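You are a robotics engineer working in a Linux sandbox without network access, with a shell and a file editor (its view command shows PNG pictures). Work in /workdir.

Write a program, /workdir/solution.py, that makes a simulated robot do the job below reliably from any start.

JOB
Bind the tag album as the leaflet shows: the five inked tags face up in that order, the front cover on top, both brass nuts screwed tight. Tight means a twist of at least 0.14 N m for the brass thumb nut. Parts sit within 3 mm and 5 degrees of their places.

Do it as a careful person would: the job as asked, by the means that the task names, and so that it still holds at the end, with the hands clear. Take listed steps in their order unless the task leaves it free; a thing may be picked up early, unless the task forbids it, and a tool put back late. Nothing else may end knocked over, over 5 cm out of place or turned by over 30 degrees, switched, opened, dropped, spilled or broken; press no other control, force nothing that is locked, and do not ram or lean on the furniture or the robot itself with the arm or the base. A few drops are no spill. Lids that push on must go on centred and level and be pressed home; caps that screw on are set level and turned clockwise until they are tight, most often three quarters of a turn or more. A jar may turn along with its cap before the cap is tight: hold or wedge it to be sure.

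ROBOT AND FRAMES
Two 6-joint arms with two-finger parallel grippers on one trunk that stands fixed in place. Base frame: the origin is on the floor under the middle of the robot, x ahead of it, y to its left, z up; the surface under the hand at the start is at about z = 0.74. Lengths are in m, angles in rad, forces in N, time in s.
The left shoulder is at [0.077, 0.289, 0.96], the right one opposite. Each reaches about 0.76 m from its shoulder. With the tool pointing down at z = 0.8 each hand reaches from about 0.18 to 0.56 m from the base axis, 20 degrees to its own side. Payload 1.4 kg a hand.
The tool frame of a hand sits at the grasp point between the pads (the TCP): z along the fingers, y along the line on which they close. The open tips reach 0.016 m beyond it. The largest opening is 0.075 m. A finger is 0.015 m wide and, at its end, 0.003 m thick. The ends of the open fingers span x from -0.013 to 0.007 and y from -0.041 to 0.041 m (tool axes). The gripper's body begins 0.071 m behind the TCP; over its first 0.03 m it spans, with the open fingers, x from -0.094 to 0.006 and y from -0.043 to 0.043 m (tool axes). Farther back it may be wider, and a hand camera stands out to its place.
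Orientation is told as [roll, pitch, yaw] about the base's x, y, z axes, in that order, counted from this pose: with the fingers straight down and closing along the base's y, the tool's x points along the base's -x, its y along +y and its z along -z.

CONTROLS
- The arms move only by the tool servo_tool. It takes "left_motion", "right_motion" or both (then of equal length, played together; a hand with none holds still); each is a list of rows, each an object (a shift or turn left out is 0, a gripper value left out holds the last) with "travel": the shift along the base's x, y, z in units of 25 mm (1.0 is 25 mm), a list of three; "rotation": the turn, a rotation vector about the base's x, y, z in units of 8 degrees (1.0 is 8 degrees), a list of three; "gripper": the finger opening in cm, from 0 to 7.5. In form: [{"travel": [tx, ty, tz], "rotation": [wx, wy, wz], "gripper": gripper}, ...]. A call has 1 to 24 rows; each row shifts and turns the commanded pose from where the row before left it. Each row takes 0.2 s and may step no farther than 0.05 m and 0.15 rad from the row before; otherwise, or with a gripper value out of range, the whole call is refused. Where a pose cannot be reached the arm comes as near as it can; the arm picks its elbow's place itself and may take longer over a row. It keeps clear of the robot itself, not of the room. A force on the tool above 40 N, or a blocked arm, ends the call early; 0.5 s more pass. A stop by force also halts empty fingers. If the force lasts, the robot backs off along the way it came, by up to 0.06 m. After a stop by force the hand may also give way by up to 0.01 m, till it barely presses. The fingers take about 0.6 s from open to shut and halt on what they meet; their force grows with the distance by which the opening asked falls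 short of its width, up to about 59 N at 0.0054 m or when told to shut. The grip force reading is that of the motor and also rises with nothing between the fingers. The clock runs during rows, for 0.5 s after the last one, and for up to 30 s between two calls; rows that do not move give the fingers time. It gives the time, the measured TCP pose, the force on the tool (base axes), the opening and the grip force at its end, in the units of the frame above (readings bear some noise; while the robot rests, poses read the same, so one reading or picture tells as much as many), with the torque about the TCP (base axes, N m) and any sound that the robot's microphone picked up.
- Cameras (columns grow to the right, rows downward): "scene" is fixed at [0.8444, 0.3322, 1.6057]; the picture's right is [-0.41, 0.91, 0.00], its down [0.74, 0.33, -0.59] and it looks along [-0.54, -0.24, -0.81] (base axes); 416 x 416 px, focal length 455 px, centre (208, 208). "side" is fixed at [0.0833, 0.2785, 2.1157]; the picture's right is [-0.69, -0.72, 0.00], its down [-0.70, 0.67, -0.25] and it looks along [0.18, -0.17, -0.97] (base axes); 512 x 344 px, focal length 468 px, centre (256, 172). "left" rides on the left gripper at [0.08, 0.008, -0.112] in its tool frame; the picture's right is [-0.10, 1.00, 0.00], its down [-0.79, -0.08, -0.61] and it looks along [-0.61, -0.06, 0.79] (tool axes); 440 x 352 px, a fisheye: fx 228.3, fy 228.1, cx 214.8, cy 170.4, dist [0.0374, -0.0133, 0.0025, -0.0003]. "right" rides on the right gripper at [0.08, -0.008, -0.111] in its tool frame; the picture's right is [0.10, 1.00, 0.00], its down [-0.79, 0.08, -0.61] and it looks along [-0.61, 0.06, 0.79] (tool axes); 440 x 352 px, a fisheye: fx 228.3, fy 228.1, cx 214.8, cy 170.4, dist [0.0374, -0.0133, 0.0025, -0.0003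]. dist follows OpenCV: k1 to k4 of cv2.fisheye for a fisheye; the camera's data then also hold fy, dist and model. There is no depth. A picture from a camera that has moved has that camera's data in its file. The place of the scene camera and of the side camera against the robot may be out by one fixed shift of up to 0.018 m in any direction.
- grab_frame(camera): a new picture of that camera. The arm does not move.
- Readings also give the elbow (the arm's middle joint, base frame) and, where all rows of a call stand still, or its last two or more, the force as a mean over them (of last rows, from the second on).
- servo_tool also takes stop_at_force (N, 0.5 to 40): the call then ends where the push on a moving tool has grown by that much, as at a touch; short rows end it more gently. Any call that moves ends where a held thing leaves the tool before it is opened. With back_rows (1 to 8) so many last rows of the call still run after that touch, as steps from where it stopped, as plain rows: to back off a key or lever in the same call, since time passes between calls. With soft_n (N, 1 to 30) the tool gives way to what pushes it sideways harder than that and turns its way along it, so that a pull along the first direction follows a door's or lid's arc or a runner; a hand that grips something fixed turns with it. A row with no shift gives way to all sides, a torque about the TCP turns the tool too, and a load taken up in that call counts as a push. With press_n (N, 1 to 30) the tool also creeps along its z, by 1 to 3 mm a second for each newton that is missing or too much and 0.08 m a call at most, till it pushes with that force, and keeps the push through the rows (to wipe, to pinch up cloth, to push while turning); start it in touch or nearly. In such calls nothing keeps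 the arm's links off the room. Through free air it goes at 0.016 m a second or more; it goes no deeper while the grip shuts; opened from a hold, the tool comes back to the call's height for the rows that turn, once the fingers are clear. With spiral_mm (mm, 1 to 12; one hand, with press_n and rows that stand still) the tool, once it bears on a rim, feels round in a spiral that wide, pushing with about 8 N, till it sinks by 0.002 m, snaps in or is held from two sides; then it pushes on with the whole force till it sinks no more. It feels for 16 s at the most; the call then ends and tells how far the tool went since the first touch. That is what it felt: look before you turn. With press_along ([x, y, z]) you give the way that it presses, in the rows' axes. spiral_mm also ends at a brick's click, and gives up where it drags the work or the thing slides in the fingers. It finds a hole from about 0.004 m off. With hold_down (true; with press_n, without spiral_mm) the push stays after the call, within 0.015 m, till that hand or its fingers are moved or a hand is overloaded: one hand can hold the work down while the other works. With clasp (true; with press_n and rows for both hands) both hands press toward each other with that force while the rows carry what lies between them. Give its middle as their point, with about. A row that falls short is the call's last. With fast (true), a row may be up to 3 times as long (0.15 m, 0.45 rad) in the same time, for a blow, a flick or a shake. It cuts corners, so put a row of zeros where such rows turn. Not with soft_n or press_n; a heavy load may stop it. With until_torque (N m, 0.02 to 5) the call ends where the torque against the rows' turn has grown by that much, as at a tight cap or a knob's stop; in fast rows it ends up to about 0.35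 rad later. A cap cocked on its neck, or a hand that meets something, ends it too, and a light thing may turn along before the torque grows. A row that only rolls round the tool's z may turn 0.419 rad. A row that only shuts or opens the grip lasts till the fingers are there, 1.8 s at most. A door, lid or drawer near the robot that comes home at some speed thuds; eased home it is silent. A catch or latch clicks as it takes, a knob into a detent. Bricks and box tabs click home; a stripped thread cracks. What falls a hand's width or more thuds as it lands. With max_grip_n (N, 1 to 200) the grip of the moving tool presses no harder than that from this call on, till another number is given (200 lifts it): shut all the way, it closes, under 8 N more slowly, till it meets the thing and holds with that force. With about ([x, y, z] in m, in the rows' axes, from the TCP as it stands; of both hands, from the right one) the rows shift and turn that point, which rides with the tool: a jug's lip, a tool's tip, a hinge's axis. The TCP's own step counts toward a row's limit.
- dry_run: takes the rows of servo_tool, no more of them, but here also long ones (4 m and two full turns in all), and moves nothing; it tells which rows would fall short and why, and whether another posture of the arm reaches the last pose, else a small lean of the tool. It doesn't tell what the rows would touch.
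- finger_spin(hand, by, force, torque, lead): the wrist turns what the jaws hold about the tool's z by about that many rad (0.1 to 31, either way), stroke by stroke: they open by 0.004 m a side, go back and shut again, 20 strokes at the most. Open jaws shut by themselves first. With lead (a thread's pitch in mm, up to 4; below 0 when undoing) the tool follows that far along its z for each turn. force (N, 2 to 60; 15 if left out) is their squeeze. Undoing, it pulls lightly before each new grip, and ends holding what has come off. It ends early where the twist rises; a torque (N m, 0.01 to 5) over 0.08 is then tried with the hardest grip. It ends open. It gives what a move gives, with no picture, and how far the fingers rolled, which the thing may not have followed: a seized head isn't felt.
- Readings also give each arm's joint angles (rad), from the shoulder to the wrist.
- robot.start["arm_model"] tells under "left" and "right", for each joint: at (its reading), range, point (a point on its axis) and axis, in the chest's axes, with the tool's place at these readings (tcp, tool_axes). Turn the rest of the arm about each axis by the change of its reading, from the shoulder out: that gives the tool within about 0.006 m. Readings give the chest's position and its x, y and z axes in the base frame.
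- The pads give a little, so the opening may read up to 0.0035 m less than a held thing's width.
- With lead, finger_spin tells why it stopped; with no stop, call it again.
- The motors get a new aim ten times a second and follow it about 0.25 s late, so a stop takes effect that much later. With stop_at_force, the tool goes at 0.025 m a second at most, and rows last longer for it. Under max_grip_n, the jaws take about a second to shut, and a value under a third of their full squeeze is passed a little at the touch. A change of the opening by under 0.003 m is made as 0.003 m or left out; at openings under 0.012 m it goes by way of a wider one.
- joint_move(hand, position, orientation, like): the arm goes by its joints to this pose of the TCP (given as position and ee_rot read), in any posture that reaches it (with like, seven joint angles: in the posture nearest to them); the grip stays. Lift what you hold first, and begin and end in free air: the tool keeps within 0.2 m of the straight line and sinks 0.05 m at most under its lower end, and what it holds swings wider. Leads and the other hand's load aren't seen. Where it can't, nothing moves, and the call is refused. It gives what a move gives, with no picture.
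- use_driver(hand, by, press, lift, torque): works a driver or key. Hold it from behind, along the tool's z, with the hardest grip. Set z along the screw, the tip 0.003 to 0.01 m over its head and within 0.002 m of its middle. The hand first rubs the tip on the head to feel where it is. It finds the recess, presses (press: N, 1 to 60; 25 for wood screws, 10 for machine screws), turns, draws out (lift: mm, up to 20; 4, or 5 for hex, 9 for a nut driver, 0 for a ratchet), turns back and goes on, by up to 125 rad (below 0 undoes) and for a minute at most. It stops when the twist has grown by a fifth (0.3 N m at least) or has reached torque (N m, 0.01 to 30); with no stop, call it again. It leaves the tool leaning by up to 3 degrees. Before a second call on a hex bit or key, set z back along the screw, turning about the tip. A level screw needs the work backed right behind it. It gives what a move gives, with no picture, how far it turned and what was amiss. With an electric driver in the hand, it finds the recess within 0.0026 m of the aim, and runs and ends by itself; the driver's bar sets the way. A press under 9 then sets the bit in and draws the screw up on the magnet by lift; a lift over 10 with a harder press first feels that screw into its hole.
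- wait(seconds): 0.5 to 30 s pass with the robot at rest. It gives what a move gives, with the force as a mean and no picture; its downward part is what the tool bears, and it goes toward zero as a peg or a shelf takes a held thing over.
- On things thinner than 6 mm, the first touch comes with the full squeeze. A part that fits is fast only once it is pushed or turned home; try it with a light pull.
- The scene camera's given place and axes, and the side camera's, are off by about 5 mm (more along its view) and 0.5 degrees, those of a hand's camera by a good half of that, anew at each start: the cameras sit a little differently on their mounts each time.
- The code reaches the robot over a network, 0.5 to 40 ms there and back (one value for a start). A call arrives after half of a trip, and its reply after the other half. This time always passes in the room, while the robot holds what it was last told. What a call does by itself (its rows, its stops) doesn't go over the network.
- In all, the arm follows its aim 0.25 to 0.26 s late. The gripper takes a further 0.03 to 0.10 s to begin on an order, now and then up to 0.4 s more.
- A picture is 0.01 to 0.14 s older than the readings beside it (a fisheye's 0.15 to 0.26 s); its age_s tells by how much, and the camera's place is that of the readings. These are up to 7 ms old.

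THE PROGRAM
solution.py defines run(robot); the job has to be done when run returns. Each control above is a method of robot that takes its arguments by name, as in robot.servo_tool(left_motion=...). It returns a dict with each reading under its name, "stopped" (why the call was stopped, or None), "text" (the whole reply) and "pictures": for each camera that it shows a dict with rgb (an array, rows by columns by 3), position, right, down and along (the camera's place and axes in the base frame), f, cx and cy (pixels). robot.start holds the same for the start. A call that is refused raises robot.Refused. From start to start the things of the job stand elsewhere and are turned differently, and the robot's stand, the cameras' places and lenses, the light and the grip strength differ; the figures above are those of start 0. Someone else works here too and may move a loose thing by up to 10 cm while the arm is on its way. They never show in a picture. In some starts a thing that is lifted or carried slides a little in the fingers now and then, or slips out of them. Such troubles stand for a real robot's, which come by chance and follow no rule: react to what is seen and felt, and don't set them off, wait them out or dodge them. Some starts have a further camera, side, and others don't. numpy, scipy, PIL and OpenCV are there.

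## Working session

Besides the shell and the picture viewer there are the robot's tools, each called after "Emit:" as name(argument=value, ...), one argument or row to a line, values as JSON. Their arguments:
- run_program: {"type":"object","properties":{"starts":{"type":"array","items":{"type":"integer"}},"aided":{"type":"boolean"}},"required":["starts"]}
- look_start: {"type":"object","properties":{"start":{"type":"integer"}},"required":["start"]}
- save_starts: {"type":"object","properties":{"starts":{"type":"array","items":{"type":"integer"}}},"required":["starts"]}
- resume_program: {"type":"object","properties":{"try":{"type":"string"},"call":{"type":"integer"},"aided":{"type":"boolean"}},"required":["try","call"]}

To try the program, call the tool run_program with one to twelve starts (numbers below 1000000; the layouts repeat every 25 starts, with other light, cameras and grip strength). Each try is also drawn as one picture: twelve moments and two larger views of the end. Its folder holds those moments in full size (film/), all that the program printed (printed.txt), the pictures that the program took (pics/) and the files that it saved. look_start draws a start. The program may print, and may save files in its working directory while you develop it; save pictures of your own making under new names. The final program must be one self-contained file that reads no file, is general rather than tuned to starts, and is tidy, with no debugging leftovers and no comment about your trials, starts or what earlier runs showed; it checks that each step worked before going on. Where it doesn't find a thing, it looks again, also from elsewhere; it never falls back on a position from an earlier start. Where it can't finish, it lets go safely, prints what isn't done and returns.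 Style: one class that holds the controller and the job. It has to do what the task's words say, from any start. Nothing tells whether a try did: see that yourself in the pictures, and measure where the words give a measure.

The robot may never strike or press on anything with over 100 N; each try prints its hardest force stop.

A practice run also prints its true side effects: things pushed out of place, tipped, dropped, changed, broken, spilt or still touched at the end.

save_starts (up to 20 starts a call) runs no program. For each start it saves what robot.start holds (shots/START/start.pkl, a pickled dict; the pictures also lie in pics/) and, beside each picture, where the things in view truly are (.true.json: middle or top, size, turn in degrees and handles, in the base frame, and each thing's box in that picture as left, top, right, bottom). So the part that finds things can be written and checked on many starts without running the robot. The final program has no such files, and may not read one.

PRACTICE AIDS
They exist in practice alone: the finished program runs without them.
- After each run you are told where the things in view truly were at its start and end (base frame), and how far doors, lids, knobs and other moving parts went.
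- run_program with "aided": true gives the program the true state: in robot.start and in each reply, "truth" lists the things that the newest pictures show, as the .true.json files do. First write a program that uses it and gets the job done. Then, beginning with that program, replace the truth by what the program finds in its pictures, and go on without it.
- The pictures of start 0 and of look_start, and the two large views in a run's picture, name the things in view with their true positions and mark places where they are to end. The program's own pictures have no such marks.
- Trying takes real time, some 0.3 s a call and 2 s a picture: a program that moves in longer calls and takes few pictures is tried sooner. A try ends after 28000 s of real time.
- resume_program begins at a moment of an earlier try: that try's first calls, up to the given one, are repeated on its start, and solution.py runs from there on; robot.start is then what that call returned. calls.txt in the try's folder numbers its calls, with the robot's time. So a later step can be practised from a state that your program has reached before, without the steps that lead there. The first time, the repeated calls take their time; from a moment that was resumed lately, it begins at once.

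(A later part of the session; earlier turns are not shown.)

Emit:
run_program(
  starts=[26,32,14,24,37,45,46,43,29,16,23,7],
  aided=true,
)

```text
start 26: the program ran to its end; ended at 1391 s after 980 calls; force stops 0; side effects: none; picture: runs/041_start26/film.png
truly, at the start (base frame, m): album back middle [0.489, 0.073, 0.755], turned -8.0 degrees; blue album tag middle [0.488, 0.315, 0.757], turned -90.0 degrees; green album tag middle [0.626, 0.315, 0.757], turned -90.0 degrees; yellow album tag middle [0.488, 0.229, 0.757], turned -90.0 degrees; orange album tag middle [0.488, 0.401, 0.757], turned -90.0 degrees; pink album tag middle [0.491, -0.118, 0.757], turned -79.0 degrees; album front cover middle [0.508, -0.202, 0.758], turned -79.0 degrees; brass thumb nut middle [0.602, -0.102, 0.754], turned 101.0 degrees; brass thumb nut middle [0.616, -0.171, 0.754], turned 101.0 degrees; album tag board middle [0.55, 0.315, 0.748], turned -90.0 degrees
truly, at the end (base frame, m): album back middle [0.413, 0.063, 0.755], turned -94.0 degrees; blue album tag middle [0.413, 0.063, 0.747], turned -94.0 degrees; green album tag middle [0.413, 0.063, 0.749], turned -94.0 degrees; yellow album tag middle [0.413, 0.063, 0.752], turned -94.0 degrees; orange album tag middle [0.413, 0.063, 0.754], turned -94.0 degrees; pink album tag middle [0.413, 0.063, 0.757], turned -94.0 degrees; album front cover middle [0.413, 0.063, 0.76], turned -94.0 degrees; brass thumb nut middle [0.38, 0.084, 0.769], turned 70.0 degrees; brass thumb nut middle [0.444, 0.079, 0.769], turned 101.0 degrees; album tag board middle [0.55, 0.315, 0.748], turned -90.0 degrees; album cover board middle [0.569, -0.19, 0.748], turned -79.0 degrees
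The album is bound and both nuts are tight.
calls 981 pictures 422 cpu 52

start 32: the program ran to its end; ended at 1199 s after 805 calls; force stops 0; side effects: none; picture: runs/041_start32/film.png
truly, at the start (base frame, m): album back middle [0.495, -0.047, 0.755], turned 106.0 degrees; blue album tag middle [0.509, 0.211, 0.757], turned -89.0 degrees; green album tag middle [0.647, 0.213, 0.757], turned -89.0 degrees; yellow album tag middle [0.51, 0.125, 0.757], turned -89.0 degrees; orange album tag middle [0.507, 0.297, 0.757], turned -89.0 degrees; pink album tag middle [0.523, -0.247, 0.757], turned -87.0 degrees; album front cover middle [0.527, -0.333, 0.758], turned -87.0 degrees; brass thumb nut middle [0.635, -0.248, 0.754], turned 93.0 degrees; brass thumb nut middle [0.638, -0.318, 0.754], turned 93.0 degrees; album tag board middle [0.571, 0.212, 0.748], turned -89.0 degrees; album cover board middle [0.589, -0.33, 0.748], turned -87.0 degrees
truly, at the end (base frame, m): album back middle [0.42, -0.091, 0.755], turned -142.0 degrees; blue album tag middle [0.42, -0.091, 0.747], turned -142.0 degrees; green album tag middle [0.42, -0.091, 0.749], turned -142.0 degrees; yellow album tag middle [0.419, -0.091, 0.752], turned -142.0 degrees; orange album tag middle [0.42, -0.091, 0.754], turned -142.0 degrees; pink album tag middle [0.42, -0.091, 0.757], turned -142.0 degrees; album front cover middle [0.42, -0.091, 0.76], turned -142.0 degrees; brass thumb nut middle [0.413, -0.054, 0.769], turned 35.0 degrees; brass thumb nut middle [0.453, -0.104, 0.769], turned 51.0 degrees; album cover board middle [0.589, -0.33, 0.748], turned -87.0 degrees; album tag board middle [0.571, 0.212, 0.748], turned -89.0 degrees
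The album is bound and both nuts are tight.
calls 806 pictures 343 cpu 37

start 14: the program ran to its end; ended at 1303 s after 874 calls; force stops 0; side effects: none; picture: runs/041_start14/film.png
truly, at the start (base frame, m): album back middle [0.526, 0.09, 0.755], turned 90.0 degrees; blue album tag middle [0.477, 0.358, 0.757], turned -85.0 degrees; green album tag middle [0.614, 0.371, 0.757], turned -85.0 degrees; yellow album tag middle [0.485, 0.273, 0.757], turned -85.0 degrees; orange album tag middle [0.468, 0.444, 0.757], turned -85.0 degrees; pink album tag middle [0.461, -0.098, 0.757], turned -91.0 degrees; album front cover middle [0.459, -0.184, 0.758], turned -91.0 degrees; brass thumb nut middle [0.572, -0.106, 0.754], turned 89.0 degrees; brass thumb nut middle [0.571, -0.176, 0.754], turned 89.0 degrees; album cover board middle [0.521, -0.185, 0.748], turned -91.0 degrees; album tag board middle [0.538, 0.364, 0.748], turned -85.0 degrees
truly, at the end (base frame, m): album back middle [0.421, 0.063, 0.755], turned -93.0 degrees; blue album tag middle [0.421, 0.063, 0.747], turned -93.0 degrees; green album tag middle [0.421, 0.063, 0.749], turned -93.0 degrees; yellow album tag middle [0.421, 0.063, 0.752], turned -93.0 degrees; orange album tag middle [0.421, 0.063, 0.754], turned -93.0 degrees; pink album tag middle [0.421, 0.063, 0.757], turned -93.0 degrees; album front cover middle [0.421, 0.063, 0.76], turned -93.0 degrees; brass thumb nut middle [0.452, 0.08, 0.769], turned 66.0 degrees; brass thumb nut middle [0.388, 0.083, 0.769], turned 72.0 degrees; album tag board middle [0.538, 0.364, 0.748], turned -85.0 degrees; album cover board middle [0.521, -0.185, 0.748], turned -91.0 degrees
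The album is bound and both nuts are tight.
calls 875 pictures 372 cpu 44

start 24: the program ran to its end; ended at 1303 s after 904 calls; force stops 0; side effects: none; picture: runs/041_start24/film.png
truly, at the start (base frame, m): album back middle [0.438, 0.072, 0.755], turned -42.0 degrees; blue album tag middle [0.448, 0.354, 0.757], turned -91.0 degrees; green album tag middle [0.586, 0.352, 0.757], turned -91.0 degrees; yellow album tag middle [0.447, 0.268, 0.757], turned -91.0 degrees; orange album tag middle [0.45, 0.44, 0.757], turned -91.0 degrees; pink album tag middle [0.441, -0.067, 0.757], turned -87.0 degrees; album front cover middle [0.445, -0.153, 0.758], turned -87.0 degrees; brass thumb nut middle [0.553, -0.067, 0.754], turned 93.0 degrees; brass thumb nut middle [0.557, -0.137, 0.754], turned 93.0 degrees; album tag board middle [0.51, 0.353, 0.748], turned -91.0 degrees; album cover board middle [0.507, -0.15, 0.748], turned -87.0 degrees
truly, at the end (base frame, m): album back middle [0.411, 0.084, 0.755], turned -109.0 degrees; blue album tag middle [0.411, 0.084, 0.747], turned -109.0 degrees; green album tag middle [0.411, 0.084, 0.749], turned -109.0 degrees; yellow album tag middle [0.411, 0.084, 0.752], turned -109.0 degrees; orange album tag middle [0.411, 0.085, 0.754], turned -109.0 degrees; pink album tag middle [0.411, 0.085, 0.757], turned -109.0 degrees; album front cover middle [0.411, 0.085, 0.76], turned -109.0 degrees; brass thumb nut middle [0.445, 0.091, 0.769], turned 36.0 degrees; brass thumb nut middle [0.385, 0.112, 0.769], turned 70.0 degrees; album tag board middle [0.51, 0.353, 0.748], turned -91.0 degrees; album cover board middle [0.507, -0.153, 0.748], turned -86.0 degrees
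The album is bound and both nuts are tight.
calls 905 pictures 387 cpu 44

start 37: the program ran to its end; ended at 1196 s after 775 calls; force stops 0; side effects: none; picture: runs/041_start37/film.png
truly, at the start (base frame, m): album back middle [0.46, -0.042, 0.755], turned 89.0 degrees; blue album tag middle [0.342, 0.168, 0.757], turned -86.0 degrees; green album tag middle [0.479, 0.177, 0.757], turned -86.0 degrees; yellow album tag middle [0.347, 0.082, 0.757], turned -86.0 degrees; orange album tag middle [0.336, 0.253, 0.757], turned -86.0 degrees; pink album tag middle [0.35, -0.239, 0.757], turned -89.0 degrees; album front cover middle [0.351, -0.325, 0.758], turned -89.0 degrees; brass thumb nut middle [0.473, -0.26, 0.754], turned 125.0 degrees; brass thumb nut middle [0.467, -0.3, 0.754], turned 167.0 degrees; album tag board middle [0.403, 0.172, 0.748], turned -86.0 degrees; album cover board middle [0.413, -0.324, 0.748], turned -89.0 degrees; album leaflet middle [0.689, -0.032, 0.873], turned -89.0 degrees
truly, at the end (base frame, m): album back middle [0.354, -0.034, 0.755], turned -124.0 degrees; blue album tag middle [0.354, -0.033, 0.747], turned -124.0 degrees; green album tag middle [0.354, -0.033, 0.749], turned -123.0 degrees; yellow album tag middle [0.354, -0.033, 0.752], turned -123.0 degrees; orange album tag middle [0.354, -0.033, 0.754], turned -123.0 degrees; pink album tag middle [0.354, -0.033, 0.757], turned -124.0 degrees; album front cover middle [0.354, -0.033, 0.76], turned -124.0 degrees; brass thumb nut middle [0.336, 0.0, 0.769], turned 93.0 degrees; brass thumb nut middle [0.389, -0.035, 0.769], turned 140.0 degrees; album cover board middle [0.413, -0.324, 0.748], turned -89.0 degrees; album tag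 board middle [0.403, 0.172, 0.748], turned -86.0 degrees
The album is bound and both nuts are tight.
calls 776 pictures 329 cpu 41

start 45: the program ran to its end; ended at 1277 s after 857 calls; force stops 0; side effects: none; picture: runs/041_start45/film.png
truly, at the start (base frame, m): album back middle [0.41, 0.115, 0.755], turned -127.0 degrees; blue album tag middle [0.33, 0.34, 0.757], turned -93.0 degrees; green album tag middle [0.468, 0.332, 0.757], turned -93.0 degrees; yellow album tag middle [0.326, 0.254, 0.757], turned -93.0 degrees; orange album tag middle [0.335, 0.425, 0.757], turned -93.0 degrees; pink album tag middle [0.321, -0.069, 0.757], turned -94.0 degrees; album front cover middle [0.316, -0.154, 0.758], turned -94.0 degrees; brass thumb nut middle [0.433, -0.082, 0.754], turned 86.0 degrees; brass thumb nut middle [0.437, -0.155, 0.754], turned 123.0 degrees; album cover board middle [0.378, -0.158, 0.748], turned -94.0 degrees; album tag board middle [0.392, 0.336, 0.748], turned -93.0 degrees; album leaflet middle [0.67, 0.185, 0.873], turned -92.0 degrees
truly, at the end (base frame, m): album back middle [0.378, 0.118, 0.755], turned -125.0 degrees; blue album tag middle [0.378, 0.117, 0.747], turned -125.0 degrees; green album tag middle [0.378, 0.118, 0.749], turned -125.0 degrees; yellow album tag middle [0.379, 0.118, 0.752], turned -125.0 degrees; orange album tag middle [0.379, 0.118, 0.754], turned -125.0 degrees; pink album tag middle [0.378, 0.118, 0.757], turned -125.0 degrees; album front cover middle [0.378, 0.118, 0.76], turned -125.0 degrees; brass thumb nut middle [0.361, 0.152, 0.769], turned 34.0 degrees; brass thumb nut middle [0.413, 0.115, 0.769], turned 70.0 degrees; album tag board middle [0.392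, 0.336, 0.748], turned -93.0 degrees; album cover board middle [0.378, -0.158, 0.748], turned -94.0 degrees; album leaflet middle [0.67, 0.185, 0.873], turned -92.0 degrees
The album is bound and both nuts are tight.
calls 858 pictures 363 cpu 43

start 46: the program ran to its end; ended at 1267 s after 865 calls; force stops 0; side effects: none; picture: runs/041_start46/film.png
truly, at the start (base frame, m): album back middle [0.39, 0.081, 0.755], turned 31.0 degrees; blue album tag middle [0.406, 0.329, 0.757], turned -103.0 degrees; green album tag middle [0.541, 0.299, 0.757], turned -103.0 degrees; yellow album tag middle [0.388, 0.245, 0.757], turned -103.0 degrees; orange album tag middle [0.425, 0.413, 0.757], turned -103.0 degrees; pink album tag middle [0.419, -0.094, 0.757], turned -93.0 degrees; album front cover middle [0.415, -0.18, 0.758], turned -93.0 degrees; brass thumb nut middle [0.531, -0.105, 0.754], turned 87.0 degrees; brass thumb nut middle [0.545, -0.168, 0.754], turned 119.0 degrees; album tag board middle [0.467, 0.316, 0.748], turned -103.0 degrees; album cover board middle [0.477, -0.182, 0.748], turned -93.0 degrees
truly, at the end (base frame, m): album back middle [0.357, 0.016, 0.755], turned -151.0 degrees; blue album tag middle [0.357, 0.017, 0.747], turned -151.0 degrees; green album tag middle [0.357, 0.017, 0.749], turned -151.0 degrees; yellow album tag middle [0.357, 0.017, 0.752], turned -151.0 degrees; orange album tag middle [0.357, 0.017, 0.754], turned -151.0 degrees; pink album tag middle [0.357, 0.016, 0.757], turned -151.0 degrees; album front cover middle [0.357, 0.017, 0.76], turned -151.0 degrees; brass thumb nut middle [0.388, -0.001, 0.769], turned 36.0 degrees; brass thumb nut middle [0.356, 0.055, 0.769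], turned 64.0 degrees; album tag board middle [0.467, 0.316, 0.748], turned -103.0 degrees; album cover board middle [0.476, -0.185, 0.748], turned -92.0 degrees
Mishap: the second nut is not where it was.
The album is bound and both nuts are tight.
calls 866 pictures 370 cpu 43

start 43: the program ran to its end; ended at 1231 s after 831 calls; force stops 0; side effects: none; picture: runs/041_start43/film.png
truly, at the start (base frame, m): album back middle [0.342, -0.051, 0.755], turned -43.0 degrees; blue album tag middle [0.35, 0.251, 0.757], turned -93.0 degrees; green album tag middle [0.488, 0.244, 0.757], turned -93.0 degrees; yellow album tag middle [0.346, 0.165, 0.757], turned -93.0 degrees; orange album tag middle [0.355, 0.337, 0.757], turned -93.0 degrees; pink album tag middle [0.37, -0.192, 0.757], turned -98.0 degrees; album front cover middle [0.357, -0.277, 0.758], turned -98.0 degrees; brass thumb nut middle [0.48, -0.214, 0.754], turned 82.0 degrees; brass thumb nut middle [0.47, -0.283, 0.754], turned 82.0 degrees; album cover board middle [0.419, -0.286, 0.748], turned -98.0 degrees; album tag board middle [0.412, 0.248, 0.748], turned -93.0 degrees; album leaflet middle [0.743, 0.004, 0.873], turned -94.0 degrees
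truly, at the end (base frame, m): album back middle [0.378, -0.006, 0.755], turned -124.0 degrees; blue album tag middle [0.378, -0.007, 0.747], turned -124.0 degrees; green album tag middle [0.378, -0.006, 0.749], turned -124.0 degrees; yellow album tag middle [0.377, -0.006, 0.752], turned -124.0 degrees; orange album tag middle [0.378, -0.006, 0.754], turned -124.0 degrees; pink album tag middle [0.378, -0.006, 0.757], turned -124.0 degrees; album front cover middle [0.378, -0.006, 0.76], turned -124.0 degrees; brass thumb nut middle [0.36, 0.028, 0.769], turned 43.0 degrees; brass thumb nut middle [0.413, -0.008, 0.769], turned 34.0 degrees; album cover board middle [0.419, -0.286, 0.748], turned -98.0 degrees; album tag board middle [0.412, 0.248, 0.748], turned -93.0 degrees
The album is bound and both nuts are tight.
calls 832 pictures 353 cpu 43

start 29: the program ran to its end; ended at 1294 s after 876 calls; force stops 0; side effects: none; picture: runs/041_start29/film.png
truly, at the start (base frame, m): album back middle [0.462, -0.103, 0.755], turned 89.0 degrees; blue album tag middle [0.44, 0.213, 0.757], turned -88.0 degrees; green album tag middle [0.578, 0.217, 0.757], turned -88.0 degrees; yellow album tag middle [0.443, 0.127, 0.757], turned -88.0 degrees; orange album tag middle [0.438, 0.299, 0.757], turned -88.0 degrees; pink album tag middle [0.416, -0.256, 0.757], turned -85.0 degrees; album front cover middle [0.424, -0.342, 0.758], turned -85.0 degrees; brass thumb nut middle [0.515, -0.24, 0.754], turned -104.0 degrees; brass thumb nut middle [0.531, -0.306, 0.754], turned 80.0 degrees; album cover board middle [0.486, -0.336, 0.748], turned -85.0 degrees; album tag board middle [0.502, 0.215, 0.748], turned -88.0 degrees
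truly, at the end (base frame, m): album back middle [0.368, -0.03, 0.755], turned -117.0 degrees; blue album tag middle [0.368, -0.03, 0.747], turned -117.0 degrees; green album tag middle [0.368, -0.03, 0.749], turned -117.0 degrees; yellow album tag middle [0.368, -0.03, 0.752], turned -117.0 degrees; orange album tag middle [0.368, -0.03, 0.754], turned -117.0 degrees; pink album tag middle [0.368, -0.03, 0.757], turned -117.0 degrees; album front cover middle [0.368, -0.03, 0.76], turned -117.0 degrees; brass thumb nut middle [0.403, -0.028, 0.769], turned -138.0 degrees; brass thumb nut middle [0.346, 0.001, 0.769], turned 58.0 degrees; album cover board middle [0.486, -0.336, 0.748], turned -85.0 degrees; album tag board middle [0.502, 0.215, 0.748], turned -88.0 degrees
The album is bound and both nuts are tight.
calls 877 pictures 376 cpu 45

start 16: the program ran to its end; ended at 1202 s after 804 calls; force stops 0; side effects: none; picture: runs/041_start16/film.png
truly, at the start (base frame, m): album back middle [0.314, -0.032, 0.755], turned -13.0 degrees; blue album tag middle [0.298, 0.26, 0.757], turned -116.0 degrees; green album tag middle [0.421, 0.198, 0.757], turned -116.0 degrees; yellow album tag middle [0.259, 0.183, 0.757], turned -116.0 degrees; orange album tag middle [0.336, 0.337, 0.757], turned -116.0 degrees; pink album tag middle [0.32, -0.182, 0.757], turned -86.0 degrees; album front cover middle [0.327, -0.268, 0.758], turned -86.0 degrees; brass thumb nut middle [0.432, -0.18, 0.754], turned 94.0 degrees; brass thumb nut middle [0.437, -0.25, 0.754], turned 94.0 degrees; album tag board middle [0.353, 0.232, 0.748], turned -116.0 degrees; album cover board middle [0.388, -0.264, 0.748], turned -86.0 degrees; album leaflet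 middle [0.661, -0.107, 0.873], turned -95.0 degrees
truly, at the end (base frame, m): album back middle [0.376, -0.016, 0.755], turned -124.0 degrees; blue album tag middle [0.376, -0.016, 0.747], turned -124.0 degrees; green album tag middle [0.377, -0.015, 0.749], turned -124.0 degrees; yellow album tag middle [0.376, -0.016, 0.752], turned -124.0 degrees; orange album tag middle [0.376, -0.016, 0.754], turned -124.0 degrees; pink album tag middle [0.376, -0.015, 0.757], turned -124.0 degrees; album front cover middle [0.376, -0.015, 0.76], turned -124.0 degrees; brass thumb nut middle [0.358, 0.018, 0.769], turned 54.0 degrees; brass thumb nut middle [0.411, -0.017, 0.769], turned 63.0 degrees; album tag board middle [0.353, 0.232, 0.748], turned -116.0 degrees; album cover board middle [0.388, -0.264, 0.748], turned -86.0 degrees; album leaflet middle [0.661, -0.107, 0.873], turned -95.0 degrees
The album is bound and both nuts are tight.
calls 805 pictures 343 cpu 44

start 23: the program ran to its end; ended at 1331 s after 905 calls; force stops 0; side effects: none; picture: runs/041_start23/film.png
truly, at the start (base frame, m): album back middle [0.323, -0.036, 0.755], turned 180.0 degrees; blue album tag middle [0.31, 0.243, 0.757], turned -100.0 degrees; green album tag middle [0.446, 0.219, 0.757], turned -100.0 degrees; yellow album tag middle [0.295, 0.158, 0.757], turned -100.0 degrees; orange album tag middle [0.325, 0.328, 0.757], turned -100.0 degrees; pink album tag middle [0.308, -0.186, 0.757], turned -96.0 degrees; album front cover middle [0.298, -0.272, 0.758], turned -96.0 degrees; brass thumb nut middle [0.418, -0.204, 0.754], turned 84.0 degrees; brass thumb nut middle [0.411, -0.274, 0.754], turned 84.0 degrees; album tag board middle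 [0.371, 0.232, 0.748], turned -100.0 degrees; album cover board middle [0.36, -0.278, 0.748], turned -96.0 degrees; album leaflet middle [0.689, 0.047, 0.873], turned -98.0 degrees
truly, at the end (base frame, m): album back middle [0.384, -0.019, 0.755], turned -113.0 degrees; blue album tag middle [0.384, -0.019, 0.747], turned -113.0 degrees; green album tag middle [0.384, -0.018, 0.749], turned -113.0 degrees; yellow album tag middle [0.384, -0.018, 0.752], turned -113.0 degrees; orange album tag middle [0.384, -0.018, 0.754], turned -113.0 degrees; pink album tag middle [0.384, -0.018, 0.757], turned -113.0 degrees; album front cover middle [0.384, -0.019, 0.76], turned -113.0 degrees; brass thumb nut middle [0.419, -0.014, 0.769], turned 69.0 degrees; brass thumb nut middle [0.36, 0.011, 0.769], turned 61.0 degrees; album cover board middle [0.36, -0.278, 0.748], turned -96.0 degrees; album tag board middle [0.371, 0.232, 0.748], turned -100.0 degrees
Mishap: the front cover is no longer where it was.
The album is bound and both nuts are tight.
calls 906 pictures 388 cpu 55

start 7: the program ran to its end; ended at 1248 s after 846 calls; force stops 0; side effects: none; picture: runs/041_start7/film.png
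truly, at the start (base frame, m): album back middle [0.495, -0.047, 0.755], turned 106.0 degrees; blue album tag middle [0.509, 0.211, 0.757], turned -89.0 degrees; green album tag middle [0.647, 0.213, 0.757], turned -89.0 degrees; yellow album tag middle [0.51, 0.125, 0.757], turned -89.0 degrees; orange album tag middle [0.507, 0.297, 0.757], turned -89.0 degrees; pink album tag middle [0.523, -0.247, 0.757], turned -87.0 degrees; album front cover middle [0.526, -0.333, 0.758], turned -87.0 degrees; brass thumb nut middle [0.635, -0.248, 0.754], turned 93.0 degrees; brass thumb nut middle [0.638, -0.318, 0.754], turned 93.0 degrees; album cover board middle [0.588, -0.33, 0.748], turned -87.0 degrees
truly, at the end (base frame, m): album back middle [0.424, -0.073, 0.755], turned -114.0 degrees; blue album tag middle [0.424, -0.073, 0.747], turned -114.0 degrees; green album tag middle [0.423, -0.073, 0.749], turned -114.0 degrees; yellow album tag middle [0.423, -0.072, 0.752], turned -114.0 degrees; orange album tag middle [0.423, -0.072, 0.754], turned -114.0 degrees; pink album tag middle [0.423, -0.072, 0.757], turned -114.0 degrees; album front cover middle [0.423, -0.072, 0.76], turned -114.0 degrees; brass thumb nut middle [0.4, -0.042, 0.769], turned 68.0 degrees; brass thumb nut middle [0.458, -0.068, 0.769], turned 59.0 degrees; album tag board middle [0.571, 0.212, 0.748], turned -89.0 degrees; album cover board middle [0.588, -0.33, 0.748], turned -87.0 degrees
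Mishap: the album back did not come up with the fingers.
Mishap: the album back did not come up with the fingers.
The album is bound and both nuts are tight.
calls 847 pictures 356 cpu 41
```

```bash
cd /workdir; cp -r src src_v8; wc -l src/*.py; cat mk.py; ls runs | tail -20
```

```text
  211 src/00_head.py
  213 src/10_move.py
  341 src/20_see.py
  146 src/30_find.py
  513 src/40_job.py
 1424 total
"""mk.py exp.py [run call]: builds solution.py for a practice run, optionally with the state at a grab_frame call embedded; mk.py final: the tidy program"""
import sys,glob,pickle,zlib,base64,numpy as np
from dv import *
src=''.join(open(f).read() for f in sorted(glob.glob('src/*.py')))
if sys.argv[1]=='final':
    open('solution.py','w').write(''.join(l for l in src.splitlines(True) if not l.rstrip().endswith('#D'))+'\ndef run(robot):\n    AlbumBinder(robot).run()\n'); sys.exit()
src+=open('devlog.py').read()
if len(sys.argv)>2:
    L=pickle.load(open(glob.glob(f'runs/{sys.argv[2]}/log.pkl')[0],'rb')); i=int(sys.argv[3]); m=dict(L[i][3]); m.pop('edges')
    st=dict(L[0][2]); st['pictures']={k:{a:b for a,b in p.items() if a!='rgb'} for k,p in st['pictures'].items()}
    reading=[r for n,k,r,_ in L[:i+1] if 'left_position' in r][-1]; reading={k:v for k,v in reading.items() if k!='pictures'}
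    src+='BLOB=%r\n'%base64.b64encode(zlib.compress(pickle.dumps((st,m,reading))))
open('solution.py','w').write(src+open(sys.argv[1]).read())
040_start14
040_start17
040_start19
040_start2
040_start21
040_start22
040_start4
040_start8
041_start14
041_start16
041_start23
041_start24
041_start26
041_start29
041_start32
041_start37
041_start43
041_start45
041_start46
041_start7
```

```bash
cd /workdir; cat src/00_head.py src/10_move.py
```

```text
"""Binds the tag album: five tags and the front cover onto the posts, then both nuts.

The arms' readings are too rough for the posts, so the hand's camera guides every
approach.  Parts are found by colour and shape; a Kalman filter then fits their outlines
to the edges in each picture and so tracks the parts and the error of the arm's joints.
One arm works at a time while the other waits aside.

Poses are 4x4 matrices.  A part's frame sits in the middle of its top face, x along
its length towards the tags' eyelet, y towards the edge with the holes.
"""
from contextlib import suppress
from itertools import product
from types import SimpleNamespace

import cv2
import numpy as np
from scipy.ndimage import gaussian_filter1d, maximum_filter1d
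from scipy.optimize import least_squares
from scipy.spatial.transform import Rotation

SIDES = {"left": 1, "right": -1}
ARM, BACK, COVER = "arm", "album back", "front cover"
TAGS = ("blue tag", "green tag", "yellow tag", "orange tag", "pink tag")  # in the leaflet's order
LEAVES = TAGS + (COVER,)
NUTS = ("first nut", "second nut")
BOARDS = {"left": "left board", "right": "right board"}

TABLE = 0.74
SLAT = 0.008  # the leaves wait on slats of this height
POSTS = np.array([[-0.034, 0.018], [0.030, 0.018]])
POST_HEIGHT = 0.025
CHAMFER = 0.0008
NUT_HEIGHT = 0.011  # from its foot to the upper rim of its head
NUT_SOCKET = 0.0037  # a nut slides this far onto its post before the thread takes
PITCH = 0.0008
LEAF_GRIP = 18  # newtons
LEANS = (0.35, 0.45, 0.25, 0.55, 0.15, 0.05)  # how the hand may lean forward at a leaf, the best first
STROKE = 1.6  # the wrist turns a nut from this roll to its opposite
STROKE_LEAN = 0.15  # brings the wrist nearly over the nut

TIP = np.array([0.005, 0.0, 0.015])  # middle of the fingertips in the tool frame
PAD = np.array([0.002, 0.0, 0.011])  # where the pads hold a round thing best
JOINTS = [0, 1, 3, 4, 5, 6]  # the readings that belong to real joints
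FRICTION = np.array([0.008, 0.032, 0.018, 0.022, 0.018, 0.015])  # first guess of how far each joint trails
SCATTER = np.array([0.002, 0.003, 0.003, 0.003, 0.002, 0.002])  # how well a joint can be stopped
STIFFNESS = np.array([80.0, 80.0, 80.0, 10.0, 10.0, 10.0])  # N m a radian
ARM_DOUBT = np.array([0.015, 0.025, 0.035, 0.04, 0.04, 0.04])  # how far a joint may be from its reading
BENT_ELBOW = 0.5
FRONT = 0.26  # the tool keeps ahead of this x
LEDGE = (0.153, 0.842, 0.042)  # x and z of the front edge of the robot's stand, and the room the camera needs from it

SURVEY = ((0.42, 0.33), (0.53, 0.36), (0.55, 0.22), (0.42, 0.18), (0.53, 0.05), (0.40, 0.02))  # spots on a hand's side
CELL = 0.002
GRID = np.stack(np.meshgrid(np.arange(0.16, 0.74, CELL), np.arange(-0.6, 0.6, CELL)), -1)

WOOD = np.array([168.0, 128.0, 82.0])  # the table's usual colour; pictures are scaled so that it turns mid-grey
# Mean and spread of the logarithms of red to green, blue to green and green, counted from the table's colour.
COLOURS = {"wood": ((0, 0, 0), (0.04, 0.06, 0.22)),
           "grey": ((-0.25, 0.4, -0.1), (0.04, 0.06, 0.3)),
           "brown": ((0.05, 0.2, -0.7), (0.06, 0.08, 0.3)),
           "brass": ((0.01, -0.38, -0.1), (0.06, 0.14, 0.3)),
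           "blue": ((-0.45, 1.0, -0.5), (0.12, 0.2, 0.4)),
           "green": ((-0.75, -0.5, -0.1), (0.16, 0.2, 0.35)),
           "yellow": ((-0.07, -0.9, 0.1), (0.07, 0.35, 0.35)),
           "orange": ((0.4, -0.7, -0.4), (0.13, 0.28, 0.35)),
           "pink": ((0.42, 0.65, -0.4), (0.17, 0.13, 0.4))}


def turn(vector):
    return cv2.Rodrigues(np.asarray(vector, float))[0]


def pose(place=(0, 0, 0), axes=None):
    result = np.eye(4)
    result[:3, 3] = place
    if axes is not None:
        result[:3, :3] = axes
    return result


def flat(x, y, z=0.0, yaw=0.0):
    return pose((x, y, z), turn((0, 0, yaw)))


def inv(a):
    return pose(-a[:3, :3].T @ a[:3, 3], a[:3, :3].T)


def apply(a, points):
    return np.asarray(points) @ a[:3, :3].T + a[:3, 3]


def rotvec(axes):
    return Rotation.from_matrix(axes).as_rotvec()


def gap(a, b):
    """Shift and turn, in the base's axes, that take pose a to pose b."""
    return np.r_[b[:3, 3] - a[:3, 3], rotvec(b[:3, :3] @ a[:3, :3].T)]


def shifted(a, step):
    return pose(a[:3, 3] + step[:3], turn(step[3:]) @ a[:3, :3])


def raised(a, height):
    return pose(a[:3, 3] + [0, 0, height], a[:3, :3])


def yaw_of(a):
    return np.arctan2(-a[0, 1], a[1, 1])


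def wrap(angle):
    return (angle + np.pi) % (2 * np.pi) - np.pi


def tool_axes(yaw=0.0, lean=0.0):
    """Fingers down, leaning forward by lean, with the whole hand turned by yaw."""
    return turn((0, 0, yaw)) @ turn((0, -lean, 0)) @ np.diag([-1.0, 1.0, -1.0])


def grip_pose(point, yaw, lean, spot=PAD):
    """Tool pose with a spot of the hand at the point."""
    axes = tool_axes(yaw, lean)
    return pose(point - axes @ spot, axes)


def tolerances(frame, *sizes):
    """Weights for misses along and about the axes of a frame."""
    return np.kron(np.eye(2), frame[:3, :3].T) / np.array(sizes)[:, None]


def rectangle(length, width, cut=0.0):
    x, y = length / 2, width / 2
    corners = [(x, cut - y), (x, y - cut), (x - cut, y), (-x, y), (-x, -y), (x - cut, -y)]
    return np.array(corners if cut else corners[:2] + corners[3:5])


def edge_marks(outline, drop, corner=0.0, pitch=0.006):
    """Short stretches of an outline to look for: x, y, outward normal, length, side and depth of the lower edge."""
    marks = []
    for side, (a, b) in enumerate(zip(outline, np.roll(outline, -1, 0))):
        size = np.linalg.norm(b - a)
        along, span = (b - a) / size, size - 2 * corner
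        count = max(1, round(span / pitch))
        marks += [[*(a + along * (corner + span * (i + 0.5) / count)), along[1], -along[0], span / count, side, drop]
                  for i in range(count)]
    return np.array(marks)


def make_shapes():
    """What each part looks like.

    level is the height of its top where it waits.  mixes of red, green and blue fall across its edge from the inside
    out.  It counts as found with a likeness of colour and outline, and a support of its marks by edges, above these.
    slide is how it may shift in the fingers.
    """
    def shape(outline, thickness, level, colour, mixes, marks, likeness=0.5, support=0.64,
              slide=(0.01, 0.002, 0.005, 0.08, 0.15, 0.05)):
        return SimpleNamespace(outline=outline, width=np.ptp(outline[:, 1]), thickness=thickness, level=TABLE + level,
                               colour=colour, mixes=np.array(mixes, np.float32), marks=marks, likeness=likeness,
                               support=support, slide=np.array(slide))

    tag, plate, board = rectangle(0.108, 0.054, 0.008), rectangle(0.114, 0.058), rectangle(0.26, 0.26)
    emblem_marks = edge_marks(rectangle(0.0306, 0.0306)[::-1] - [0, 0.01], -0.0006, 0.003)
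    emblem_marks[:, 5] += 4
    rim = 0.0095 * np.array([(np.cos(a), np.sin(a)) for a in np.arange(24) * np.pi / 12])
    rim_marks = edge_marks(rim, 0.0074)
    rim_marks[:, 5] //= 3
    inks = ([(-1.3, 0, 0.65)], [(-0.7, 1.2, -0.5)], [(0, 1, -0.65), (0.25, 0.6, -0.85)],
            [(1.3, -1, 0), (0.9, -0.2, -0.7)], [(0.8, -1.2, 0.4)])
    shapes = {name: shape(tag, 0.0024, 0.0104 + SLAT, name.split()[0], ink, edge_marks(tag, 0, 0.002))
              for name, ink in zip(TAGS, inks)}
    shapes[COVER] = shape(plate, 0.0048, 0.0128 + SLAT, "brown", [(-0.4, -0.5, 0), (1, 0, -1)],
                          np.vstack([edge_marks(plate, 0.0048, 0.004), emblem_marks]), likeness=0.33)
    shapes[BACK] = shape(plate, 0.0058, 0.0058, "brown", [(-0.6, -0.3, 0)], edge_marks(plate, 0.0058, 0.004))
    for name in BOARDS.values():
        shapes[name] = shape(board, 0.008, 0.008, "grey", [(-1.3, 0, 0.65)], edge_marks(board, 0.008, 0.005, 0.0125),
                             likeness=0.33, support=0.55)
    for name in NUTS:
        shapes[name] = shape(rim, 0.0074, 0.008 + NUT_HEIGHT, "brass", [(0.2, 0.35, -0.65)], rim_marks,
                             likeness=0.6, support=0.8, slide=(0, 0.001, 0.005, 0, 0, 0))
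    return shapes


SHAPES = make_shapes()
SLOTS = {name: slice(6 * i, 6 * i + 6) for i, name in enumerate((ARM, *SHAPES))}


class AlbumBinder:
    def __init__(self, robot):
        self.robot = robot
        self.reading = robot.start
        self.arms = {hand: self.make_arm(hand) for hand in SIDES}
        self.arm = self.arms["right"]  # the arm at work
        self.places = {}  # pose of each tracked part: in the world, or on its carrier
        self.carriers = {}  # the arm for the part that it holds, the album's back for what is on the posts
        self.hints = {}  # where the parts that are not tracked were last seen
        self.spread = np.zeros((6 * len(SLOTS),) * 2)  # joint covariance of the arm's error and the places
        self.doubt(ARM, ARM_DOUBT)
        self.dice = np.random.default_rng(0)
        self.origin = None  # how the part in the fingers was taken
        self.handled = set()  # leaves that the fingers have gone for; they may lie anyhow
        self.misjudged = 0.0  # how much higher over the posts the held part seems than it is
        self.stack = []  # leaves on the posts
        self.turned = {}  # for each nut on a post, how far it has been turned
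        self.twists = {nut: [] for nut in NUTS}  # the torques read on the way
        self.felt = {nut: 0 for nut in NUTS}  # in how many grips it has been felt tight
        self.press = 14.0  # how hard the hand bears down on a nut, so that the album does not turn with it

    # ------------------------------------------------------------------ arms

    def make_arm(self, hand):
        model = self.robot.start["arm_model"][hand]
        chest = pose(self.reading["chest position"], turn(rotvec(np.transpose(self.reading["chest axes"]))))
        axes = np.array(model["axis"])[JOINTS]
        tool = self.read_pose(hand)
        return SimpleNamespace(
            hand=hand, zero=np.array(model["at"])[JOINTS], limits=np.array(model["range"])[JOINTS],
            points=apply(chest, model["point"])[JOINTS],
            axes=axes / np.linalg.norm(axes, axis=1)[:, None] @ chest[:3, :3].T,
            rest=chest @ pose(model["tcp"], turn(rotvec(np.transpose(model["tool_axes"])))),
            mount=inv(tool) @ self.camera_pose(self.robot.start["pictures"][hand]),
            angles=np.array(self.reading[hand + "_joint angles"])[JOINTS],
            offset=np.zeros(6),  # true joint angles less the read ones
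            usual_offset=np.zeros(6),  # the same at the end of the last step that went well
            lag=np.array([-FRICTION, FRICTION]),  # command less reading after a move down, and after one up
            command=tool, known=(None, None), woods=[])

    def read(self, quantity):
        return self.reading[f"{self.arm.hand}_{quantity}"]

    def read_pose(self, hand):
        axes = Rotation.from_euler("xyz", self.reading[hand + "_ee_rot"]).as_matrix() @ tool_axes()
        return pose(self.reading[hand + "_position"], axes)

    def forward(self, angles):
        """Tool pose at these joint angles, and its Jacobian in the base's axes."""
        arm, chain, axes, points = self.arm, np.eye(4), [], []
        if not np.array_equal(angles, arm.known[0]):
            for axis, point, angle in zip(arm.axes, arm.points, angles - arm.zero):
                axes.append(chain[:3, :3] @ axis)
                points.append(apply(chain, point))
                spin = turn(axis * angle)
                chain = chain @ pose(point - spin @ point, spin)
            tool = chain @ arm.rest
            arm.known = angles.copy(), (tool, np.vstack([np.cross(axes, tool[:3, 3] - points).T, np.transpose(axes)]))
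        return arm.known[1]

    def tool(self, angles=None):
        """Where the tool truly is at the present or the given readings, as far as the pictures have shown."""
        return self.forward((self.arm.angles if angles is None else angles) + self.arm.offset)[0].copy()

    def jacobian(self):
        return self.forward(self.arm.angles + self.arm.offset)[1]

    def heading(self, point):
        x, y = point[:2] - self.arm.points[0, :2]
        return np.arctan2(y, x)

    def distance(self, hand, point):
        return np.linalg.norm(point[:2] - self.arms[hand].points[0, :2])

    def nearest(self, point):
        return min(SIDES, key=lambda hand: self.distance(hand, point))

    def leeway(self, angles):
        """How far these readings are from a joint's end, a straight elbow and the robot's body; 1 leaves room to correct."""
        tool, limits = self.forward(angles)[0], self.arm.limits
        camera = (tool @ self.arm.mount)[[0, 2], 3]
        body = min(tool[0, 3] - FRONT, np.linalg.norm(np.maximum(camera - LEDGE[:2], 0)) - LEDGE[2])
        joints = min((angles - limits[:, 0]).min(), (limits[:, 1] - angles).min())
        return min((joints - 0.05) / 0.06, (angles[2] - BENT_ELBOW) / 0.15, body / 0.008)

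    def solve(self, goal, near=None):
        """Joint readings at which the tool truly is at the goal, or None where that is out of easy reach."""
        arm, heading = self.arm, self.heading(goal[:3, 3])
        sense = np.sign(arm.axes[0, 2])
        usual = np.array([sense * heading, 0.5, 1.4, 1.1, 1.57, -sense * wrap(yaw_of(goal) - heading)])
        angles = usual if near is None else near
        for _ in range(30):
            tool, jacobian = self.forward(angles + arm.offset)
            miss = gap(tool, goal)
            if np.abs(miss).max() < 1e-6:
                return angles if self.leeway(angles) > 0 else None
            step = np.linalg.solve(jacobian.T @ jacobian + 1e-6 * np.eye(6), jacobian.T @ miss)
            angles = angles + step / max(1, np.abs(step).max() / 0.3)
        return None

    def reaches(self, *goals):
        """Whether the arm gets to these poses from above, with some room to correct."""
        solutions = (self.solve(raised(goal, height)) for goal in goals for height in (0, 0.06))
        return all(angles is not None and self.leeway(angles) > 1 for angles in solutions)

    def note(self, reply):
        """Takes in new readings; after a move the joints, and a part in the fingers, are known less well."""
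        self.reading = reply
        angles = np.array(self.read("joint angles"))[JOINTS]
        moved, self.arm.angles = np.abs(angles - self.arm.angles), angles
        self.doubt(ARM, min(moved.max(), 0.004) + 0.02 * moved + 0.005 * moved.max(), keep=True)
        if self.held():
            self.doubt(self.held(), min(moved.max(), 0.2) * SHAPES[self.held()].slide, keep=True)

    def send(self, commands, grip=None, **options):
        """Plays commanded poses as rows, cutting up any step that is too long for one."""
        arm, rows = self.arm, []
        moving = commands[0] is not arm.command
        for command in commands:
            step = gap(arm.command, command)
            count = 1 + int(max(np.linalg.norm(step[:3]) / 0.048, np.linalg.norm(step[3:]) / 0.145))
            rows += [{"travel": (step[:3] / count / 0.025).tolist(),
                      "rotation": (step[3:] / count / np.radians(8)).tolist()}] * count
            arm.command = command
        if grip is not None:
            rows[0] = dict(rows[0], gripper=100 * grip)
        for first in range(0, len(rows), 24):
            self.note(self.robot.servo_tool(**{arm.hand + "_motion": rows[first:first + 24]}, **options))
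            if self.reading["stopped"] or moving and "out of reach" in self.reading["text"]:
                arm.command = self.read_pose(arm.hand)
                if self.held() and "left the tool" in self.reading["text"]:
                    self.forget(self.held())
                raise RuntimeError(f"the {arm.hand} arm stopped early ({self.reading['stopped'] or 'out of reach'})")

    def follow(self, path, grip=None, press=0.0):
        """Takes the joints through these readings, leading each by its friction.

        They come to rest at the end, or with press keep bearing down by about that many newtons.
        """
        arm = self.arm
        steps = np.diff([arm.angles, *path], axis=0)
        slack = arm.lag.mean(0)
        aims = path + np.where(np.abs(steps) > 1e-6, np.where(steps > 0, arm.lag[1], arm.lag[0]), slack)
        if press:
            aims = aims - [press * self.forward(angles)[1][2] / STIFFNESS for angles in path]
        aims = [*aims, aims[-1], aims[-1]] + ([] if press else [path[-1] + slack])
        self.send([self.forward(aim)[0] for aim in aims], grip)
        run = steps[-4:].sum(0)
        rate = 0.4 * np.clip(np.abs(run) / 0.008, 0, 1) * (run * steps[-1] > 0) * (not press)
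        arm.lag[(run > 0).astype(int), range(6)] += rate * np.clip(path[-1] - arm.angles, -0.02, 0.02)
        lead = np.clip((arm.lag[1] - arm.lag[0]) / 2, 0.3 * FRICTION, 2 * FRICTION)
        arm.lag = np.clip(arm.lag.mean(0), -0.06, 0.06) + [-lead, lead]

    def shares(self, end, pace):
        """Shares of the way to these readings, one a row, that slow down towards its end."""
        length = np.abs(end - self.arm.angles).max()
        return np.sin(np.linspace(0, np.pi / 2, 3 + int(1.5 * length / pace))[1:])

    def drive(self, end, pace, press=0.0):
        self.follow(self.arm.angles + np.outer(self.shares(end, pace), end - self.arm.angles), press=press)

    def swing(self, height, pace, press=0.0):
        """Raises or lowers the tool by the shoulder alone; the other joints stick, and so keep their aim."""
        self.drive(self.arm.angles + np.eye(6)[1] * height / self.jacobian()[2, 1], pace, press)

    def move(self, goal, pace=0.12, grip=None, press=0.0):
        """Takes the pads along a straight line to a pose."""
        start, end = self.arm.angles, self.solve(goal)
        if end is None:
            raise RuntimeError(f"a pose is out of the {self.arm.hand} arm's reach")
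        first, last, path = apply(self.tool(), PAD), apply(goal, PAD), []
        for share in self.shares(end, pace):
            angles = start + share * (end - start)
            axes = self.tool(angles)[:3, :3]
            straight = self.solve(pose(first + share * (last - first) - axes @ PAD, axes), angles)
            path.append(angles if straight is None else straight)
        self.follow(np.array(path), grip, press)

    def rise(self, height):
        """Lifts the tool: straight up where it can, else by the shoulder."""
        goal = raised(self.tool(), height)
        if self.solve(goal) is None:
            self.swing(height, 0.05)
        else:
            self.move(goal, 0.05)

    def get_clear(self):
        """Lifts the fingertips above everything on the table."""
        height = TABLE + 0.07 - apply(self.tool(), TIP)[2]
        if height > 0.01:
            self.rise(height)

    def nudge(self, goal, weights):
        """Corrects a small miss with the joints that promise the best result: each one used adds some scatter."""
        effect, miss = weights @ self.jacobian(), weights @ gap(self.tool(), goal)
        options = []
        for used in np.array(list(product((0, 1), repeat=6)))[1:]:
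            columns = effect * used
            step = np.linalg.solve(columns.T @ columns + np.eye(6) / 0.1 ** 2, columns.T @ miss)
            options.append((np.sum((columns @ step - miss) ** 2) + np.sum((columns * SCATTER) ** 2), step))
        self.drive(self.arm.angles + min(options, key=lambda option: option[0])[1], 0.02)

    def set_grip(self, opening, force=200):
        self.send([self.arm.command] * 3, opening, max_grip_n=force)
        return self.read("width")

    def let_go(self, opening):
        """Stops bearing down, and only then opens the fingers."""
        self.follow(np.array([self.arm.angles]))
        self.set_grip(opening)

    def restart_command(self):
        """In free air, makes the commanded pose a known one again: it drifts, and is lost when a call ends early."""
        here = self.read_pose(self.arm.hand)
        orientation = Rotation.from_matrix(here[:3, :3] @ tool_axes().T).as_euler("xyz")
        with suppress(self.robot.Refused):
            self.note(self.robot.joint_move(hand=self.arm.hand, position=here[:3, 3].tolist(),
                                            orientation=orientation.tolist(), like=list(self.read("joint angles"))))
            self.arm.command = here
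            self.arm.lag -= self.arm.lag.mean(0)

    def park(self):
        """Draws the arm in before its shoulder: clear of the other arm's work, and of walls beside the table."""
        side = SIDES[self.arm.hand]
        self.get_clear()
        self.move(pose((0.3, 0.33 * side, 0.93), tool_axes(0.2 * side, 0.1)))

    def use(self, hand):
        """Hands the work to an arm, which then has to find the parts for itself."""
        if hand != self.arm.hand:
            self.park()
            self.forget_all()
            self.arm = self.arms[hand]
```

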